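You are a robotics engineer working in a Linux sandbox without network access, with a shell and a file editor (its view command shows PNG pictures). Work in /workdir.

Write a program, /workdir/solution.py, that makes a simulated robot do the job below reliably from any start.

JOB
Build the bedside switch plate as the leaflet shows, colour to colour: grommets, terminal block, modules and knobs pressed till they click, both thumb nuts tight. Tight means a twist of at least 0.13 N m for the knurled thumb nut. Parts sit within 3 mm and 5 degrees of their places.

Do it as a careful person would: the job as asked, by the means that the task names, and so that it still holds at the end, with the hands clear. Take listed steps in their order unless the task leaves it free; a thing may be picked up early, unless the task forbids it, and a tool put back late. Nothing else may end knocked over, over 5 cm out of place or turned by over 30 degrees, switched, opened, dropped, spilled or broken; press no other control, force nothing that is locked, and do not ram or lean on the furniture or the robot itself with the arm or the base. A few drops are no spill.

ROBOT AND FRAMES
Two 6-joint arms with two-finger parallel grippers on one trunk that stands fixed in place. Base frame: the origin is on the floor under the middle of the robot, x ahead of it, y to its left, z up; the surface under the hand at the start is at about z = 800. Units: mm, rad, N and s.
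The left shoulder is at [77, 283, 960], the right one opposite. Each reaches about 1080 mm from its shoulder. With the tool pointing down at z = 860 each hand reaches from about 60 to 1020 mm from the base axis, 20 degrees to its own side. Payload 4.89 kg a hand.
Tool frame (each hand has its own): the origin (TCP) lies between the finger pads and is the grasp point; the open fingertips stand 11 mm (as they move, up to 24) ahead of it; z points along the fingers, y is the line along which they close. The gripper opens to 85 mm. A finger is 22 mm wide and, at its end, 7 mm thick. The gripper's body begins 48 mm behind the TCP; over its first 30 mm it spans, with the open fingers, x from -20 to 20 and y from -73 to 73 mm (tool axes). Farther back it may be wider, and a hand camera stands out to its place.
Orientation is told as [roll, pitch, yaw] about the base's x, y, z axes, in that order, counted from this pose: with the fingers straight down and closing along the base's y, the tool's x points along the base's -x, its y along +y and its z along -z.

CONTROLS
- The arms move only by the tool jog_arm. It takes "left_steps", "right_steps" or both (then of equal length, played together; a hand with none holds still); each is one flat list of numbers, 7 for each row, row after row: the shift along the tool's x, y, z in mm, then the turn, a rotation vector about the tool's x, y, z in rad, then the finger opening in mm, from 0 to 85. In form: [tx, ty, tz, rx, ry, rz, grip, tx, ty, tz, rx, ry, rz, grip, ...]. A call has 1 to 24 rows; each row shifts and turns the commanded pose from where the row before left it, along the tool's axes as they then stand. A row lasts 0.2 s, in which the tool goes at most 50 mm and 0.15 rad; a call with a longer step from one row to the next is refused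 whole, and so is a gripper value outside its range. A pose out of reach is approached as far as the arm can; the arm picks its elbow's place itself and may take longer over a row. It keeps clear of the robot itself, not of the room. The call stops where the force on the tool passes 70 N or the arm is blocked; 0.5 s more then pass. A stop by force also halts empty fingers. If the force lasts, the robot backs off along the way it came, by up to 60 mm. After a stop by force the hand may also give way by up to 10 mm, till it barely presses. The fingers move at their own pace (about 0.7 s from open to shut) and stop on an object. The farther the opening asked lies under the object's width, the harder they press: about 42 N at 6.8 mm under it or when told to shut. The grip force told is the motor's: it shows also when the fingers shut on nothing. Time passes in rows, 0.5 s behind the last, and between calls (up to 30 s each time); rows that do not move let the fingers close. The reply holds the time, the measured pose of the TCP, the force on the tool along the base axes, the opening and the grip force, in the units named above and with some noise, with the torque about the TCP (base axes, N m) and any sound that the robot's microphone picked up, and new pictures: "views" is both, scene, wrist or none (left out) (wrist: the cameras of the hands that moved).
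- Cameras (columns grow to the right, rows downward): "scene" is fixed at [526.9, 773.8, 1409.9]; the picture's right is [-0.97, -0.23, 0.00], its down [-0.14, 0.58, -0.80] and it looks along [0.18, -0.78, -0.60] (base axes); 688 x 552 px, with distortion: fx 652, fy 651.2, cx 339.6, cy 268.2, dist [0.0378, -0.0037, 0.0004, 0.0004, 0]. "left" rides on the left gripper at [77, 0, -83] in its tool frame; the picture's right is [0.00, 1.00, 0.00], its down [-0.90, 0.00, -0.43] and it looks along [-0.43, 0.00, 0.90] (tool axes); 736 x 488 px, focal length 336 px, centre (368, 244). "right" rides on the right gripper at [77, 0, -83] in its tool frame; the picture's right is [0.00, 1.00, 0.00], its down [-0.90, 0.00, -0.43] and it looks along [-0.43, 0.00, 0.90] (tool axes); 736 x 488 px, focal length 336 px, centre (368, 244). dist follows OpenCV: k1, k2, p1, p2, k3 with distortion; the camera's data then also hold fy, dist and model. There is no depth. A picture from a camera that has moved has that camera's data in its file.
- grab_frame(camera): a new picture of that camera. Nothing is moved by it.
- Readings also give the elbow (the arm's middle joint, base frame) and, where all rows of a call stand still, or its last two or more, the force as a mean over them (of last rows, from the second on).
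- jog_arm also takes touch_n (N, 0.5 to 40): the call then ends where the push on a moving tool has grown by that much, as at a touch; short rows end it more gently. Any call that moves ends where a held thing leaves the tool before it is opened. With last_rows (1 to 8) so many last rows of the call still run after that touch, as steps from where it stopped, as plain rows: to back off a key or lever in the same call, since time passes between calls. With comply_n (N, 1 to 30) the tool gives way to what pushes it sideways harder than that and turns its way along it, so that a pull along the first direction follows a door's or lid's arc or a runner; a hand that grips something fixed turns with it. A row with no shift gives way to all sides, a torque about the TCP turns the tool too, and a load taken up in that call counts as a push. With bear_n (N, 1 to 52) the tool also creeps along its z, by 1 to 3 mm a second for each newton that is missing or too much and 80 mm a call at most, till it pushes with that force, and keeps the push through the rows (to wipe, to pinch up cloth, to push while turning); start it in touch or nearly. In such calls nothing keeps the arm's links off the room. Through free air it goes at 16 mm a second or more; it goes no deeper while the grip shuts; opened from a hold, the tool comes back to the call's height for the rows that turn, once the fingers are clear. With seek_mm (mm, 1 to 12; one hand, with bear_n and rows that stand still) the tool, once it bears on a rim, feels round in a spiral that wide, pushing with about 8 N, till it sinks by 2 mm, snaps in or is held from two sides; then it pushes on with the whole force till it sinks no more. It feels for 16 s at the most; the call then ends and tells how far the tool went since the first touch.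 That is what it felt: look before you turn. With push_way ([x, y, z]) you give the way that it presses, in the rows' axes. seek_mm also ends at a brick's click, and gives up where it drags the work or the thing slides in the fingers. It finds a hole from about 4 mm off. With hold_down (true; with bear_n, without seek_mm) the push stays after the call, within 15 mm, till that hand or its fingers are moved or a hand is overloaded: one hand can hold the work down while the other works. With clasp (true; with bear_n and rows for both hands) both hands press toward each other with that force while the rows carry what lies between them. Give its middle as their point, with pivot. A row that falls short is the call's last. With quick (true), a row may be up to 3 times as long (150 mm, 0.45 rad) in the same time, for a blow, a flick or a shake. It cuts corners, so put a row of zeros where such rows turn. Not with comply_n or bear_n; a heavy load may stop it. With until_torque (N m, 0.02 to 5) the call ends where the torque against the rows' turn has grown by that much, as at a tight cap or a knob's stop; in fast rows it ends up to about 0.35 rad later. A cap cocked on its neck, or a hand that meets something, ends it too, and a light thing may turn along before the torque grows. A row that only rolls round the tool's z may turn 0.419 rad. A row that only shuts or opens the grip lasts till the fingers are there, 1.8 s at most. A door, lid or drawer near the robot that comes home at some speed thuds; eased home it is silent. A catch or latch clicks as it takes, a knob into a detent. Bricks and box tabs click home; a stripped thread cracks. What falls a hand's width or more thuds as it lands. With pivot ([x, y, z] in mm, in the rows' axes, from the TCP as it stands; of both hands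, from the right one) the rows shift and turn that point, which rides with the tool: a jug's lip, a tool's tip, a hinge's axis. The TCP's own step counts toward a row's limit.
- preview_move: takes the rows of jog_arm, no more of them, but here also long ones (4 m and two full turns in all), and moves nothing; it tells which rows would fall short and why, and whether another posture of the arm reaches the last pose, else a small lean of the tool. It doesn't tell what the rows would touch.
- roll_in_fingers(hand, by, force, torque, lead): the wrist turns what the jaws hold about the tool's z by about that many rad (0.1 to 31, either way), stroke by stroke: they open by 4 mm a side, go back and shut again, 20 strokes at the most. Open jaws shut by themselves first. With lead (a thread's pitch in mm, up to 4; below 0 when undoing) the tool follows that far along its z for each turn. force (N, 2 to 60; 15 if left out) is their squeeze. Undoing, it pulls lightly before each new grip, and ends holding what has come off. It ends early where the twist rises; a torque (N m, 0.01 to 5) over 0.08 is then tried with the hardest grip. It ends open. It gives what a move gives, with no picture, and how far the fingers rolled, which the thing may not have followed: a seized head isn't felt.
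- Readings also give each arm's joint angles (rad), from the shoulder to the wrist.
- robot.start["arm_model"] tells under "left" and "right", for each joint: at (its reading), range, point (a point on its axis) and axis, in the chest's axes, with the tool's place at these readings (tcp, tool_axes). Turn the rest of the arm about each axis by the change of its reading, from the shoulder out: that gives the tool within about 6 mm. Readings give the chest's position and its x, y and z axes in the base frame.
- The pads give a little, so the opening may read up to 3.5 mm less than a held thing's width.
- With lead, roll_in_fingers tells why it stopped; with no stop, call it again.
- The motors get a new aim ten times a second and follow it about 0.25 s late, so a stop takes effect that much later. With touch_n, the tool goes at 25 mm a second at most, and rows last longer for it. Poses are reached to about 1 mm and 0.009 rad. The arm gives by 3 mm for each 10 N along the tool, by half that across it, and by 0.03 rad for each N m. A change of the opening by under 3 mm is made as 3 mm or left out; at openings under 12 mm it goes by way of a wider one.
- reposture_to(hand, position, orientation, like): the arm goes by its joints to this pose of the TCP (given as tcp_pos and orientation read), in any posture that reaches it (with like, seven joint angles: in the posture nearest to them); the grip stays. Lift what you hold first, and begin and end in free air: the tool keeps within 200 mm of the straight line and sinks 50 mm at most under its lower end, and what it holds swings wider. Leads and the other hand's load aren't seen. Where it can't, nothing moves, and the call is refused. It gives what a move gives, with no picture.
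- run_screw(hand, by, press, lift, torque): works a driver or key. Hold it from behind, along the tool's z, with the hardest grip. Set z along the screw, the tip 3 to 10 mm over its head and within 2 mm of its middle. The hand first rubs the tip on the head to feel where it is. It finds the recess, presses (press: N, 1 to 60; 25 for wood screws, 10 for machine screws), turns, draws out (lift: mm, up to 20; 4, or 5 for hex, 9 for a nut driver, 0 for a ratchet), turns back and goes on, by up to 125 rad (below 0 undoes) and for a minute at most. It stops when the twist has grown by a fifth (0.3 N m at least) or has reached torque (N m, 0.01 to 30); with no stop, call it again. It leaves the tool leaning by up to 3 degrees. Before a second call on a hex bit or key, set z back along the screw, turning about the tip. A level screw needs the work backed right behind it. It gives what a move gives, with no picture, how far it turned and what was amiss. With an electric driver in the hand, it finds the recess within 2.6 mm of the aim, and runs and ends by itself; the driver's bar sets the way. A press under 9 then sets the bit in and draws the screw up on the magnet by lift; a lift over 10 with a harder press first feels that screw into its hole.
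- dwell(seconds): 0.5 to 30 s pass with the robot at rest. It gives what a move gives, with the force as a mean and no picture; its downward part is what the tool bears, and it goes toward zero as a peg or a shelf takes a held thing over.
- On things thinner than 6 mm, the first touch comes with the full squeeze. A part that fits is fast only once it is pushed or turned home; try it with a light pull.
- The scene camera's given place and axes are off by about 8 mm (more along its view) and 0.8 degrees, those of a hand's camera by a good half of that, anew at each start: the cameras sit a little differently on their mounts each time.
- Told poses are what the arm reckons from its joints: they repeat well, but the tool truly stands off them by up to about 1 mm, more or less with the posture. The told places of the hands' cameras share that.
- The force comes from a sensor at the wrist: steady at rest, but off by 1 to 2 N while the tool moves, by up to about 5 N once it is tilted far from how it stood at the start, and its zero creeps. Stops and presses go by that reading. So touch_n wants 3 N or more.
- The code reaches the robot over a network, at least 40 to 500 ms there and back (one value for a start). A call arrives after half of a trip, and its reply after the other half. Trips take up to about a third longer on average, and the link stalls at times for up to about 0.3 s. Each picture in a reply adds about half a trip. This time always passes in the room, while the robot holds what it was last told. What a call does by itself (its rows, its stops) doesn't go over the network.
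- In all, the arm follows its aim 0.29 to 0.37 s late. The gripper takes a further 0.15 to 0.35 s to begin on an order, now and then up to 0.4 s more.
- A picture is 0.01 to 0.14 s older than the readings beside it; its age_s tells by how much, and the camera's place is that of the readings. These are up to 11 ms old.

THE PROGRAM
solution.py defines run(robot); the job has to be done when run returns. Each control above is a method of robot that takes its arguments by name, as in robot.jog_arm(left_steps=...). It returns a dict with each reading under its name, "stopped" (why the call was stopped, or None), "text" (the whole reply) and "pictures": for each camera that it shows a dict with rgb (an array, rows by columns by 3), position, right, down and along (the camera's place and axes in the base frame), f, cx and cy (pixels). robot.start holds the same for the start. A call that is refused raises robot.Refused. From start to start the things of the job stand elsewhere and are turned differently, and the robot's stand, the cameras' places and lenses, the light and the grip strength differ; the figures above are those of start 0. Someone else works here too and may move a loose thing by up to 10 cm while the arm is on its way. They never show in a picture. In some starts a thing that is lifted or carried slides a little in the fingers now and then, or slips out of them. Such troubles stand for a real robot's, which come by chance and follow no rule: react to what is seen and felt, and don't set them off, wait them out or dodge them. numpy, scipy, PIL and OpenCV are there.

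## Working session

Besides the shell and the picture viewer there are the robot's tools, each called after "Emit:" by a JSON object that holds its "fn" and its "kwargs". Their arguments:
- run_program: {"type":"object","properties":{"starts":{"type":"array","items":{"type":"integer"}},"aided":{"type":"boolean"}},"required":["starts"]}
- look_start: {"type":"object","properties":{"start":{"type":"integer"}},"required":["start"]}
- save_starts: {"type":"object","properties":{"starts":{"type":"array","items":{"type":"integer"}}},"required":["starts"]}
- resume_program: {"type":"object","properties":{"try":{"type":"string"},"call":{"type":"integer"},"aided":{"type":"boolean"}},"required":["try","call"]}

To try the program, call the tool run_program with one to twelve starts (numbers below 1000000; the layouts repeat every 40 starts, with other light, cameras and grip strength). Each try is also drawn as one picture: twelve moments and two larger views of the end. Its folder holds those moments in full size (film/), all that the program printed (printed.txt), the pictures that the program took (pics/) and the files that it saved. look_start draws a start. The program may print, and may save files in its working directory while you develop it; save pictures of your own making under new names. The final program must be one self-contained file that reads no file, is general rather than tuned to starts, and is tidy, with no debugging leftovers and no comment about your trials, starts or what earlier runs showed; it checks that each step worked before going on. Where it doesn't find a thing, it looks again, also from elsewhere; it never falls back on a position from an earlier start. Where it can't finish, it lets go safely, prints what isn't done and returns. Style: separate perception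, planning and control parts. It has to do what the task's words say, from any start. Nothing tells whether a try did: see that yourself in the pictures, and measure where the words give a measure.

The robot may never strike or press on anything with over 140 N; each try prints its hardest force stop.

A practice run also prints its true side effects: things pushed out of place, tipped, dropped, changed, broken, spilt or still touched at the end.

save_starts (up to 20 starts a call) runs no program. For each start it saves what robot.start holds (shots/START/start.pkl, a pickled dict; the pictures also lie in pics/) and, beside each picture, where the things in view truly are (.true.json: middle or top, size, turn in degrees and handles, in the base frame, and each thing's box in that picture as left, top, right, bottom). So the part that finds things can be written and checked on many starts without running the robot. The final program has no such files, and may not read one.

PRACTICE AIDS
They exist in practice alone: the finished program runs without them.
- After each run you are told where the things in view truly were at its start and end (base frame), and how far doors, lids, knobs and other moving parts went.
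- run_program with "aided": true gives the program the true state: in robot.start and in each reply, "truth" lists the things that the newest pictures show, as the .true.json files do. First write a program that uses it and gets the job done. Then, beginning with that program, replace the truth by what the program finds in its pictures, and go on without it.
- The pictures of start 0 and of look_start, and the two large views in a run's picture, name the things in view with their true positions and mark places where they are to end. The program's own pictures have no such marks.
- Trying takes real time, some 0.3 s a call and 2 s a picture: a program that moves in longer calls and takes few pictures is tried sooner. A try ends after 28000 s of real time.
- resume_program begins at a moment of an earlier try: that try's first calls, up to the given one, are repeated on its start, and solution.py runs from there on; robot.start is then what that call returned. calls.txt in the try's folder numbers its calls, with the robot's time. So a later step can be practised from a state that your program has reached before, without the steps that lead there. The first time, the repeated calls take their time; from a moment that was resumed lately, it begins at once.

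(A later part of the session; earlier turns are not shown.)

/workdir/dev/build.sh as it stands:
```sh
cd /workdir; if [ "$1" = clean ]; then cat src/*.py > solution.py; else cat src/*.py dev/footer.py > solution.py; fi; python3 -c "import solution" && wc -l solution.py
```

```bash
cd /workdir && cat src/40_planning.py; cat dev/footer.py
```

```text
# ======================================================================================
# Planning
# ======================================================================================

def kept_out(y, steps):
    return joined(span((x, 900), y, (TABLE, TABLE + height)) for x, height in steps)


# Room left, in the board's frame, to the leaflet and the press beyond it and the tools at its ends.
FAR_SIDE = (kept_out((-230, 900), ((168, 22), (176, 45), (186, 75), (200, 110), (220, 170), (250, 300)))
            + kept_out((-395, -250), ((159, 30), (187, 75), (200, 330))) + kept_out((-900, -230), [(215, 330)]))
BOARD_ENDS = (kept_out((382, 900), ((-10, 212), (60, 236))) + kept_out((450, 900), [(-900, 100)])
              + kept_out((-900, -520), [(-900, 180)]))
OVER_PARTS, OVER_BOX = BOARD + 52, 72       # carried things stay above these heights of the box's frame
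HOVER = 36                                  # the hand's last look at a part is from this far over its grip
HEADINGS = [turn(UP * math.pi * i / 4) @ EX for i in range(8)]
MOST_LEAN = math.radians(61)


def leanings(angles):
    """Tool directions: straight down, and leaning to all sides by these angles."""
    return [-UP] + [turn(heading * angle) @ -UP for angle in angles for heading in HEADINGS]


def tool_axes(direction, yaw):
    return turn_onto(-UP, direction) @ turn(UP * yaw) @ TOOL_DOWN


LOOKING_AXES = np.array([tool_axes(direction, yaw) for direction in leanings((0.25, 0.5))
                         for yaw in np.arange(12) * math.pi / 6])


@functools.lru_cache(maxsize=None)
def hand_points(opening):
    """Points that cover the hand, in the tool frame, and the room that each of them needs."""
    solids = gripper_solids(opening)
    points, room = [CAMERA.p - 8 * CAMERA.z], [36]
    for middle, half, (spacing, margin) in zip(solids.middles, solids.halves, [(4, 0), (8, 0), (15, 2)] * 2 + [(30, 5)]):
        grid = vec(*itertools.product(*(np.linspace(-1, 1, math.ceil(2 * size / spacing) + 1) for size in half)))
        skin = grid[np.abs(grid).max(1) == 1]
        points += list(middle + skin * half)
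        room += [margin] * len(skin)
    return np.array(points), np.array(room, float)


def arched(values):
    """The lowest concave sequence that is nowhere under the values."""
    values = np.array(values, float)
    for _ in range(len(values) ** 2):
        values[1:-1] = np.maximum(values[1:-1], (values[:-2] + values[2:]) / 2)
    return values


class Kinematics:
    """An arm's reach and the room that it takes, with the elbow up."""

    def __init__(self, model, chest):
        points = np.array(model["point"]) + chest
        across, along = vec(*model["axis"][1]), vec(*model["tool_axes"][2])
        self.hub = points[0]
        self.upper = norm(np.cross(points[3] - points[1], across))
        self.fore = norm(np.cross(points[4] - points[3], across))
        self.offset = (points[5] - self.hub) @ across
        self.link = abs((points[6] - points[5]) @ vec(*model["axis"][5]))
        self.hand = (model["tcp"] + chest - points[5]) @ along
        self.roll_limit = model["range"][6][1] - 0.12
        self.side = np.sign(self.hub[1])
        self.park = Pose(TOOL_DOWN, (380, 480 * self.side, 1130))

    def wrist(self, p, z):
        """The wrist's centre, the normal of the arm's plane, and the axis of the wrist's middle joint."""
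        centre = p - self.hand * z
        x, y = (centre - self.hub)[:2]
        pan = math.atan2(y, x) - math.asin(min(1, max(-1, self.offset / math.hypot(x, y))))
        across = vec(-math.sin(pan), math.cos(pan), 0)
        return centre, across, unit(np.cross(z, across))

    def roll(self, tool):
        axis = self.wrist(tool.p, tool.z)[2]
        return math.atan2(-np.cross(axis, tool.R[:, 0]) @ tool.z, -axis @ tool.R[:, 0])

    def slack(self, tool):
        """How much farther the arm could stretch."""
        centre, across, axis = self.wrist(tool.p, tool.z)
        return self.upper + self.fore - norm(centre - self.link * axis - self.offset * across - self.hub)

    def reaches(self, tool):
        before_trunk = (tool.p - self.hand * tool.z)[0] > 330
        return before_trunk and self.slack(tool) > 4 and abs(self.roll(tool)) < self.roll_limit

    def covering(self, tool, opening):
        """Points that cover the hand, the wrist and the forearm, and the room that each needs."""
        centre, across, axis = self.wrist(tool.p, tool.z)
        knuckle = centre - self.link * axis
        chord = knuckle - self.offset * across - self.hub
        along = min(self.upper, (self.upper ** 2 - self.fore ** 2 + chord @ chord) / (2 * norm(chord)))
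        elbow = along * unit(chord) + math.sqrt(self.upper ** 2 - along ** 2) * unit(np.cross(chord, across))
        links = [(tool.p - 150 * tool.z, centre - 20 * tool.z), (centre, knuckle),
                 (knuckle, self.hub + chord), (self.hub + chord, self.hub + elbow)]
        arm = np.vstack([np.linspace(a, b, 5) for a, b in links])
        points, room = hand_points(round(opening))
        return np.vstack([tool.place(points), arm]), np.hstack([room, np.repeat([52, 60, 85, 85], 5)])

    def path(self, a, b):
        """Poses on the straight way from a to b; the wrist rolls the way that its range allows."""
        first, last = self.roll(a), self.roll(b)
        lean = unit(np.cross(a.z, b.z)) * angle_between(a.z, b.z)
        count = max(1, math.ceil(max(norm(b.p - a.p) / 22, (norm(lean) + abs(last - first)) / 0.11)))
        poses = []
        for share in np.linspace(0, 1, count + 1):
            p, z = a.p + (b.p - a.p) * share, turn(lean * share) @ a.z
            poses.append(Pose(turn(z * (first + (last - first) * share)) @ axes_from(z, -self.wrist(p, z)[2]), p))
        return poses


def closings(kind, up):
    """The directions, in the part's frame, along which the fingers can close on it, with its width."""
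    if not kind.round:
        axes = [EX, EY, UP]
    elif abs(up[2]) > 0.97:
        axes = [turn(UP * math.pi * i / 8) @ EX for i in range(8)]
    else:
        axes = [unit(np.cross(UP, up)), UP]
    half = kind.waist.halves[0]
    widths = [kind.shape.high[2] if axis is UP else 2 * (half[0] if kind.round else half @ axis) for axis in axes]
    if kind.web and up[2] > 0.99:
        axes, widths = axes + [EY], widths + [WEB]
    return [(axis * side, width) for axis, width in zip(axes, widths) for side in SIDES
            if width < 70 and abs(axis @ up) < 0.8]


def grip_axes(kind, up, faces, most_lean):
    """Tool axes in the part's frame that lean little enough both now and with one of the faces up."""
    for (closing, width), pitch in itertools.product(closings(kind, up), np.radians(np.arange(-82.5, 83, 7.5))):
        approach = turn(closing * pitch) @ unit(closing * (closing @ up) - up)
        for face in faces(closing):
            if angle_between(approach, -up) < MOST_LEAN and angle_between(approach, -face) < most_lean and abs(face @ closing) < 0.1:
                yield closing, width, face, np.column_stack([np.cross(closing, approach), closing, approach])


def best_hold(kind, axes, width, floors):
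    """The grip with these tool axes that lays the most pad on the part, and a measure of that.

    Each floor is a direction of the part and the height along it that the fingers stay above.
    """
    across, closing, approach = axes.T
    waist = kind.web if width == WEB else kind.waist
    if closing[2]:
        middle, half = kind.shape.middle, vec(3, 3, 0)
    else:
        middle, half = waist.middles[0], np.minimum(waist.halves[0], 12) * (UP if kind.round else 1 - abs(closing))
    aside, deep = (grid.reshape(-1, 1) for grid in np.meshgrid(np.arange(-12, 13, 0.5), np.arange(-6, 14, 0.5)))

    def covered(points):
        return ramp(np.abs(points @ across - aside), 12, 9) * ramp(deep - points @ approach, -1.5, 2)

    contact = vec(*itertools.product(*(np.linspace(-size, size, 7 if size else 1) for size in 0.86 * half)))
    merit = covered(contact).mean(1) + 0.003 * (deep - np.abs(aside))[:, 0]
    if width == WEB:
        rims = vec(*((side * (waist.halves[0, 0] + x), 0, half[2]) for x in range(-1, 20, 2) for side in SIDES))
        merit[covered(rims).max(1) > 0] = 0
    tips = middle + aside * across + deep * approach
    for up, floor in floors:
        merit[tips @ up - 11 * abs(across @ up) - (width / 2 + 14) * abs(closing @ up) < floor] = 0
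    return Pose(axes, tips[merit.argmax()] - approach * tip_length(width)), merit.max() * (0.6 if closing[2] else 1)


class Carry:
    """A planned carry: the arm, the tool's pose in the part's frame, and the part's goal."""

    def __init__(self, arm, sighting, grip, face, width, opening):
        self.arm, self.sighting, self.kind, self.grip = arm, sighting, sighting.kind, grip
        self.face = face                        # the part's direction that is to end up
        self.width, self.opening = width, opening
        self.goal, self.final = None, False

    @property
    def away(self):
        """The way from which the hand comes to the part."""
        closing = self.sighting.pose.R @ self.grip.R[:, 1]
        return unit(UP - closing * closing[2])

    def laid(self, heading):
        """The part's axes when that face of it is up and the fingers close along the heading."""
        return axes_from(UP, heading) @ axes_from(self.face, self.grip.R[:, 1]).T


class Planner:
    """Finds poses and ways that the arms reach and that keep clear of what is in the scene."""

    def __init__(self, scene, kinematics):
        self.scene, self.kinematics = scene, kinematics
        self.failed = []                        # tool poses in which a grip went wrong

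    def obstacles(self, arm, without=None):
        """All that an arm has to keep clear of, the other arm in its park too."""
        side = -self.kinematics[arm].side
        parked = span((-200, 520), (370 * side, 600 * side), (1085, 1500))
        loose = joined(sighting.solids() for sighting in self.scene.loose if sighting is not without)
        return self.scene.fixed() + loose + (FAR_SIDE + BOARD_ENDS).at(self.scene.board) + parked

    def free(self, arm, tools, openings, obstacles, margin):
        """Whether the arm reaches all these poses and keeps the margin there at all these openings."""
        kinematics = self.kinematics[arm]
        if not all(map(kinematics.reaches, tools)):
            return False
        for tool, opening in itertools.product(tools, openings):
            points, room = kinematics.covering(tool, opening)
            close = np.linalg.norm(points - tool.p, axis=1) + room < 110
            for chosen, solids in ((close, obstacles.near(tool.p, 115 + margin)), (~close, obstacles)):
                if (solids.distance(points[chosen]) - room[chosen]).min() < margin:
                    return False
        return True

    def route(self, arm, start, goal, openings, load):
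        """Poses from over the start to over the goal; load holds a held part's corners in the tool frame."""
        kinematics, scene = self.kinematics[arm], self.scene
        below = (slab(3000, 3000, (TABLE, OVER_PARTS)) + slab(110, 210, (TABLE, OVER_BOX))).at(scene.box)
        below += BOARD_ENDS.at(scene.board)
        far_side = FAR_SIDE.at(scene.board)

        def cover(tool):
            points, rooms = zip(*(kinematics.covering(tool, opening) for opening in openings))
            return np.vstack([*points, tool.place(load)]), np.hstack([*rooms, np.zeros(len(load))])

        def lift(tool):
            points, room = cover(tool)
            return max(0, (below.top(points) + room - points[:, 2]).max())

        def pull(tool):
            for back in range(0, 200, 4):
                points, room = cover(tool.shifted(-EX * back))
                if kinematics.slack(tool.shifted(-EX * back)) > 3 and (far_side.distance(points) - room).min() > 0:
                    break
            return back

        tools = kinematics.path(start, goal)
        for need, way in ((lift, UP), (pull, -EX), (lift, UP)):
            tools = [tool.shifted(way * amount) for tool, amount in zip(tools, arched([need(tool) for tool in tools]))]
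        return tools

    def viewpoints(self, arm, now, target, distance, count, slant=0.6, apart=0.75, axis=None):
        """Tool poses that show the target from different sides, along the axis if one is given."""
        kinematics, obstacles, fixed = self.kinematics[arm], self.obstacles(arm), self.scene.fixed()
        tools = [Pose(R, target - R @ CAMERA.place(UP * distance)) for R in LOOKING_AXES]
        sights = -LOOKING_AXES @ CAMERA.z
        rolls = vec(*map(kinematics.roll, tools))
        costs = 0.3 * np.arccos(-LOOKING_AXES[:, 2, 2]) + 3 * np.maximum(np.arccos(sights[:, 2]) - slant, 0)
        if axis is not None:
            costs -= 2 * np.abs(sights @ axis)
        around = target + 6 * vec(EX, -EX, EY, -EY, UP)
        chosen = []
        for _ in range(count):
            for index in np.argsort(costs + 0.07 * np.abs(rolls - kinematics.roll(now))):
                tool = tools[index]
                if fixed.hide(around, tool.place(CAMERA.p)).sum() < 2 and self.free(arm, [tool], [85], obstacles, 12):
                    break
            else:
                break
            now = tool
            chosen.append(tool)
            unlike = np.arccos(np.clip(sights @ sights[index], -1, 1)) + 0.15 * np.abs(rolls - rolls[index])
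            costs = costs + 2 * np.maximum(apart - unlike, 0)
        return chosen

    def approach(self, point, opening, arm, without=None):
        """The arm and the most upright tool pose that bring the fingertips down to a point."""
        obstacles = {name: self.obstacles(name, without) for name in self.kinematics}
        for direction in leanings((0.07, 0.14, 0.25, 0.4, 0.55)):
            for name, yaw in itertools.product(sorted(obstacles, key=lambda name: name != arm), (1, -1, 0, 2)):
                tool = Pose(tool_axes(direction, yaw * math.pi / 2), point - direction * tip_length(opening))
                if self.free(name, [tool, tool.shifted(UP * 15)], [opening], obstacles[name], 0.3):
                    return name, tool
        return None, None

    def slide(self, sighting, arm):
        """For a part that cannot be taken: an arm, a tool pose on its top, and a shift that frees it."""
        outline, middle = sighting.pose.place(sighting.kind.shape.points), sighting.middle
        name, tool = self.approach(vec(*middle[:2], outline[:, 2].max() + 3), 0, arm, sighting)
        if not name:
            return None
        obstacles, ground = self.obstacles(name, sighting), self.scene.fixed()
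        beside = obstacles.over(outline[:, 2].min() + 3).near(middle, 200)
        least = min(beside.distance(outline).min(), 3) - 1
        shifts = []
        for heading in (turn(UP * math.pi * i / 8) @ EX for i in range(16)):
            for shift in np.outer(np.arange(10, 90, 10), heading):
                room = beside.distance(outline + shift).min()
< truncated lines 291-300 >
...led)

    def takings(self, sighting, faces, most_lean, sinkings, arm, suits=bool):
        """The ways to take a part that leave one of its faces free to be turned up, the best first.

        faces gives those directions of the part for a closing direction; sinkings are heights over
        its lowest point that the fingers may then keep to; arm is the one preferred.
        """
        kind, pose, up = sighting.kind, sighting.pose, sighting.pose.R[2]
        options = {}
        for closing, width, face, axes in grip_axes(kind, up, faces, most_lean):
            lean, last_lean = angle_between(axes[:, 2], -up), angle_between(axes[:, 2], -face)
            for sunk, higher in itertools.product(sinkings, (0, 3, 7, 14)):
                floors = [(up, (kind.corners @ up).min() + 2 + higher), (face, (kind.corners @ face).min() + sunk)]
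                middle_grip, hold = best_hold(kind, axes, width, floors)
                for along, name in itertools.product((0, 28, -28, 50, -50)[:3 if width == WEB else 5 if kind.long else 1], self.kinematics):
                    grip, kinematics = middle_grip.shifted(EY * along), self.kinematics[name]
                    tool = pose @ grip
                    if hold > 0.18 and kinematics.reaches(tool):
                        cost = (lean ** 2 + 1.5 * last_lean ** 2 + 0.5 * (lean + last_lean) + 0.008 * abs(along)
                                - 2 * min(hold, 0.65) - 0.1 * hold + 2 * (hold < 0.3) + 0.3 * (sunk < 0) + 0.8 * (width == WEB)
                                + 0.15 * (name != arm) + 0.02 * abs(kinematics.roll(tool))
                                + 0.002 * max(0, 60 - kinematics.slack(tool)) + self.failures_like(tool))
                        options[cost] = Carry(name, sighting, grip, face, width, width + 16)
                        options[cost + 0.6] = Carry(name, sighting, grip, face, width, width + 7)
        obstacles, given = {name: self.obstacles(name, sighting) for name in self.kinematics}, set()
        for carry in map(options.get, sorted(options)):
            way = (carry.arm, *carry.face, *carry.grip.R.flat)
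            if way not in given and suits(carry):
                tools = [(pose @ carry.grip).shifted(carry.away * height) for height in (0, 12, HOVER)]
                margin = 0.1 * (carry.opening - carry.width) - 0.2
                if self.free(carry.arm, tools, [carry.opening, carry.width], obstacles[carry.arm], margin):
                    given.add(way)
                    yield carry

    def seats(self, carry, goal, margin):
        """Whether the part, held as it is, can be brought down to this seat and let go."""
        top = self.scene.box.p[2] + OVER_BOX - goal.p[2]
        tools = [(goal @ carry.grip).shifted(UP * height) for height in (top, top / 2, 0)]
        return self.kinematics[carry.arm].reaches(tools[0]) and self.free(
            carry.arm, tools, [carry.width + 5, carry.width], self.obstacles(carry.arm, carry.sighting), margin)

    def insertion(self, sighting, seat, arm, most_lean):
        """A carry straight to the seat."""
        kind, box = sighting.kind, self.scene.box

        def finds_seat(carry):
            now = sighting.pose @ carry.grip
            goals = [Pose(carry.laid(box.R @ heading), box.place(seat)) for heading in HEADINGS[::2]]
            goals.sort(key=lambda goal: 4 * abs((goal @ carry.grip).R[1, 1]) + now.angle_to(goal @ carry.grip))
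            goals = (goal for goal in goals if kind.alike(goal.R, box.R) < 0.1 and self.seats(carry, goal, 0.3))
            carry.goal, carry.final = next(goals, None), True
            return carry.goal

        return next(self.takings(sighting, lambda closing: [UP], most_lean, [kind.sunk], arm, finds_seat), None)

    def needed_lean(self, kind, seat):
        """The least lean of the tool with which an arm reaches over the seat."""
        over = self.scene.box.place(seat * (1, 1, 0)) + UP * (OVER_BOX + kind.sunk + 6)
        for lean, side in itertools.product(np.radians(np.arange(0, 31, 7.5)), SIDES):
            R = turn(EX * side * lean) @ tool_axes(-UP, math.pi / 2)
            if any(kinematics.slack(Pose(R, over - 23 * R[:, 2])) > 4 for kinematics in self.kinematics.values()):
                break
        return lean

    def clearings(self, sighting):
        """Level places with room round them where the part can be set down, the handiest first."""
        scene, radius = self.scene, sighting.kind.shape.radius
        places = scene.board.place(list(itertools.product((-215, -85, -45, 0, 45), range(-300, 301, 30), [0])))
        fixed = scene.fixed()
        places[:, 2] = fixed.top(places)
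        rims = fixed.top(places[:, None] + (radius + 15) * np.array(HEADINGS))
        loose = joined(other.solids() for other in scene.loose if other is not sighting)
        room = (loose + BACK_BOX.solids.at(scene.box)).distance(places + UP * 8) - radius
        costs = (np.linalg.norm(places - sighting.middle, axis=1) + np.linalg.norm(places - scene.box.p, axis=1)
                 + 3 * np.maximum(places[:, 0] - 720, 0) + 4 * np.maximum(60 - room, 0)
                 + 150 * (places[:, 2] < scene.board.p[2] + BOARD - 5))
        good = (room > 22) & (np.abs(rims - places[:, 2:]).max(1) < 2) & (places[:, 2] < scene.board.p[2] + BOARD + 5)
        chosen = []
        for place in places[good][np.argsort(costs[good])]:
            if len(chosen) < 8 and all(norm(place - other) > 70 for other in chosen):
                chosen.append(place)
        return chosen

    def layings(self, carry):
        """Poses, in one clearing after another, in which the held part or a fingertip meets the ground."""
        kind, now = carry.kind, carry.sighting.pose
        obstacles = self.obstacles(carry.arm, carry.sighting)
        fingers = carry.grip.place(hand_points(round(carry.width))[0])
        lowest = min((kind.corners @ carry.face).min(), (fingers @ carry.face).min() - 1)
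        turns = sorted(map(carry.laid, HEADINGS), key=lambda R: now.angle_to(Pose(R)))
        for place in self.clearings(carry.sighting):
            goals = (Pose(R, place - R @ kind.shape.middle * (1, 1, 0) - UP * lowest) for R in turns)
            yield (goal for goal in goals if self.free(
                carry.arm, [(goal @ carry.grip).shifted(UP * height) for height in (2, 50)], [carry.width + 16], obstacles, 2))

    def staging(self, sighting, faces, arm, then):
        """A carry to a clearing with one of these faces up, from where `then` finds a way on."""
        trials = ((carry, goal) for carry in itertools.islice(self.takings(sighting, faces, MOST_LEAN, (2, -2), arm), 10)
                  for goals in self.layings(carry) for goal in itertools.islice(goals, 4))
        for carry, goal in itertools.islice(trials, 20):
            if self.supposing(sighting, self.scene.settled(sighting.kind, goal), then):
                carry.goal = goal
                return carry
        return None

    def supposing(self, sighting, pose, plan):
        """What the plan would find if the part lay in this pose."""
        actual, sighting.pose = sighting.pose, pose
        found = plan(sighting)
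        sighting.pose = actual
        return found

    def plan(self, sighting, seat, arm):
        """The next carry on a part's way to its seat: there, or to stand it up, or to lay it handier."""
        most_lean = self.needed_lean(sighting.kind, seat) + 0.15

        def insert(part):
            return self.insertion(part, seat, arm, most_lean)

        def stand_up(part):
            return self.staging(part, lambda closing: [UP], arm, insert)

        def sides(closing):
            return [] if closing[2] else [np.cross(closing, UP) * side for side in SIDES]

        carry = insert(sighting) or stand_up(sighting) or self.insertion(sighting, seat, arm, 0.55)
        resting = sighting.kind.nearest_face(sighting.pose.R[2])
        if not carry and resting[2] < 0.5:
            carry = self.staging(sighting, sides, arm, stand_up)
        return carry or self.staging(sighting, lambda closing: [resting], arm, bool)

# ---- dev footer
import os, pickle, time as _time, traceback, sys
np.set_printoptions(suppress=True, linewidth=200, precision=1)
cv2.setNumThreads(1)
NAMES={'grommet':'grommet','terminal block':'terminal','grid frame':'grid frame','faceplate':'faceplate','thumb nut':'thumb nut','rocker switch':'rocker','red dimmer':'red dimmer module','blue dimmer':'blue dimmer module','charger':'charger','red knob':'red dimmer knob','blue knob':'blue dimmer knob'}
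class D: out=None; depth=0; rob=None; truth={}; job=None; troubles=[]
def say(*a):
    D.out.write('%6.1f #%-4d'%(D.rob.time,D.rob._n-1)+'  '*D.depth+' '.join(map(str,a))+'\n'); D.out.flush()
def versus(si):
    l=[t for ts in D.truth.values() for t in ts if NAMES[si.kind.name] in t['name']]
    tilt=math.degrees(angle_between(si.pose.z,UP))
    s='%-14s %s sc %.2f e %.2f f %.2f tilt %3.0f'%(si.kind.name,si.middle.round(),si.score,si.edges,si.fill,tilt)
    if not l: return s
    t=min(l,key=lambda t:norm(vec(*t['centre'])-si.middle)); d=si.middle-t['centre']
    bad=norm(d)>3.5 or abs(tilt-t['tilt'])>8
    return s+' (%3.0f) d %s %s'%(t['tilt'],d.round(1),'BAD' if bad else '')
def brief(x):
    if isinstance(x,Sighting): return versus(x) if x.pose.p[2]>500 else 'in box %s e %.2f f %.2f'%(brief(x.pose),x.edges,x.fill)
    if isinstance(x,Kind): return x.name
    if isinstance(x,Carry):
        t=x.sighting.pose@x.grip; s='Carry(%s %s lean %.0f w %.0f/%.0f'%(x.arm,x.kind.name,math.degrees(angle_between(t.z,-UP)),x.width,x.opening)
        if x.goal is not None: s+=' -> %s lean %.0f %s'%(x.goal.p.round(),math.degrees(angle_between((x.goal@x.grip).z,-UP)),'final' if x.final else '')
        return s+' grip %s)'%x.grip.p.round(1)
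    if isinstance(x,Pose): return 'P%s r%s'%(x.p.round(1),np.degrees(turn_vector(x.R)).round(1))
    if isinstance(x,(list,tuple)): return '[%d views]'%len(x) if x and isinstance(x[0],View) else '('+', '.join(map(brief,x))+')'
    if isinstance(x,(float,np.floating)): return '%.2f'%x
    if isinstance(x,(Shape,Solids,Mount,View)) or (isinstance(x,np.ndarray) and x.size>9): return '.'
    return str(x)
class Logged:
    def __init__(s,robot):
        s._r=robot; s.start=robot.start; s.Refused=robot.Refused; s._n=0; os.makedirs('log',exist_ok=True); s._save('start',{},robot.start); s.time=robot.start.get('time',0)
    def _save(s,name,k,r):
        q=dict(r); q['pictures']={c:{**p,'rgb':cv2.imencode('.png',np.asarray(p['rgb'],np.uint8),[cv2.IMWRITE_PNG_COMPRESSION,1])[1]} for c,p in (r.get('pictures') or {}).items()}
        pickle.dump((name,k,q),open('log/%04d.pkl'%s._n,'wb')); s._n+=1
        if r.get('pictures') and r.get('truth'):
            new={}
            for t in r['truth']:
                if 'tilt' in t: new.setdefault(t['name'],[]).append(t)
            for n,ts in new.items():
                if len(ts)==1 and ('grommet' in n or 'nut' in n): ts=ts+[t for t in D.truth.get(n,[]) if norm(vec(*t['centre'])-ts[0]['centre'])>3][:3]
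                D.truth[n]=ts
    def __getattr__(s,name):
        f=getattr(s._r,name)
        def g(**k):
            try: r=f(**k)
            except s.Refused as e: say('REFUSED',name,e); raise
            s._save(name,k,r); s.time=r.get('time',s.time)
            if name!='grab_frame':
                h=k.get('hand') or ('left' if 'left_steps' in k else 'right')
                o={a:(round(b,2) if isinstance(b,float) else b) for a,b in k.items() if 'steps' not in a and a not in('push_way','hand')}
                F=vec(*r[h+'_wrist_force'])
                say('.',h[0].upper(),len(k.get(h+'_steps',[]))//7 or name,o or '',r[h+'_tcp_pos'],'w',r[h+'_gripper_width'],'F %s'%F if norm(F)>2.5 else '',('HEARD %s'%r['heard']) if r.get('heard') else '',('| '+str(r['stopped'])[:150]) if r['stopped'] else '')
            return r
        return g
def traced(owner,name,after=None,enter=True):
    f=owner[name] if isinstance(owner,dict) else getattr(owner,name)
    def g(*a,**k):
        args=a if isinstance(owner,dict) else a[1:]
        if enter: say(name.upper(),*map(brief,args),*('%s=%s'%(x,brief(y)) for x,y in k.items()))
        D.depth+=1; t0=_time.process_time()
        try: r=f(*a,**k)
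        except Trouble as e:
            D.depth-=1
            if not getattr(e,'said',0): e.said=1; say('TROUBLE in',name,':',e); D.troubles.append('%d:%s'%(len(D.job.scene.fitted) if D.job.scene else -1,e))
            raise
        except BaseException: D.depth-=1; raise
        D.depth-=1
        if r is not None or not enter: say(name,'=>',brief(r),'' if enter else '(%.1fs)'%(_time.process_time()-t0))
        if after: after(r,*a,**k)
        return r
    if isinstance(owner,dict): owner[name]=g
    else: setattr(owner,name,g)
def after_update(r,scene,views,doubted=None):
    seen=D.__dict__.get('seen',set())
    for si in scene.loose:
        if id(si) not in seen and ('BAD' in versus(si) or len(views)>4 or (doubted and doubted.kind is si.kind)): say('   ',versus(si))
    D.seen={id(si) for si in scene.loose}; D.keep=list(scene.loose)
    if scene.missing(): say('    missing',[k.name for k in scene.missing()])
def snapshot(r,job,*a):
    kinds=[k for k,_ in LEAFLET]
    sc=job.scene
    pickle.dump(dict(box=(sc.box.R,sc.box.p),board=(sc.board.R,sc.board.p),fitted=len(sc.fitted),loose=[(kinds.index(s.kind),s.pose.R,s.pose.p) for s in sc.loose],
        mounts={n:(a.mount.error.R,a.mount.error.p,a.mount.cast) for n,a in job.arms.items()}),open('log/state%04d.pk'%(D.rob._n-1),'wb'))
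def boxtruth(): return [(t['centre'],t['tilt']) for ts in D.truth.values() for t in ts if 'back box' in t['name']]
def after_line(r,job,carry,*a): say('   grip',brief(carry.grip.inverse()),'box',brief(job.scene.box),boxtruth())
def after_fit(r,job,kind,seat):
    say('STEP',kind.name,r); snapshot(r,job)
def after_cal(r,job): say('   mount',brief(job.arm.mount.error),job.arm.mount.cast.round(3).tolist(),'box',brief(job.scene.box),[t['centre'] for ts in D.truth.values() for t in ts if 'back box' in t['name']])
for _n in 'prepare find_box sweep inspect locate pick_up let_go put_down set_aside slide enter insert see_seated press_from_above tighten secure recover'.split():
    if hasattr(Job,_n): traced(Job,_n)
traced(Job,'fit_part',after_fit); traced(Job,'line_up',after_line); traced(Job,'calibrate_camera',after_cal)
traced(Scene,'update',lambda r,*a,**k:(after_update(r,*a,**k),snapshot(r,D.job)),enter=False); traced(Planner,'plan',enter=False)
for _n in ('spot_box','calibrate','track'): traced(globals(),_n,enter=False)
def run(robot):
    D.out=open('out.txt','w'); D.rob=Logged(robot); D.job=Job(D.rob)
    if os.path.exists('/workdir/dev/hook.py'): exec(open('/workdir/dev/hook.py').read(),globals())
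    try: D.job.run()
    except Exception: say(traceback.format_exc()); print(traceback.format_exc()[-600:])
    say('END'); print('t %.0f calls %d'%(D.rob.time,D.rob._n),'; '.join(D.troubles)[:700])
```

```bash
cd /workdir && ls dev/hook.py 2>&1; bash dev/build.sh; sed -n 286,304p src/40_planning.py; df -h /workdir | tail -1
```

```text
ls: cannot access 'dev/hook.py': No such file or directory
1993 solution.py
        least = min(beside.distance(outline).min(), 3) - 1
        shifts = []
        for heading in (turn(UP * math.pi * i / 8) @ EX for i in range(16)):
            for shift in np.outer(np.arange(10, 90, 10), heading):
                room = beside.distance(outline + shift).min()
                drop = np.ptp(ground.top(middle + vec(0 * shift, shift, shift + 12 * heading)))
                if room < least or drop > 2 or not self.free(name, [tool.shifted(shift)], [0], obstacles, 0.3):
                    break
                upright = Pose(TOOL_DOWN, middle + shift + UP * 50)
                slack = max(kinematics.slack(upright) for kinematics in self.kinematics.values())
                shifts.append((min(room, 30) + 2 * min(slack, 20) - 0.05 * norm(shift), shift))
        return (name, tool, max(shifts, key=lambda pair: pair[0])[1]) if shifts else None

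    def failures_like(self, tool):
        return sum(norm(tool.p - other.p) < 25 and (np.abs((tool.R * other.R).sum(0)) > 0.93).all() for other in self.failed)

    def takings(self, sighting, faces, most_lean, sinkings, arm, suits=bool):
        """The ways to take a part that leave one of its faces free to be turned up, the best first.

/dev/vda        252G  4.5G   77G   6% /
```

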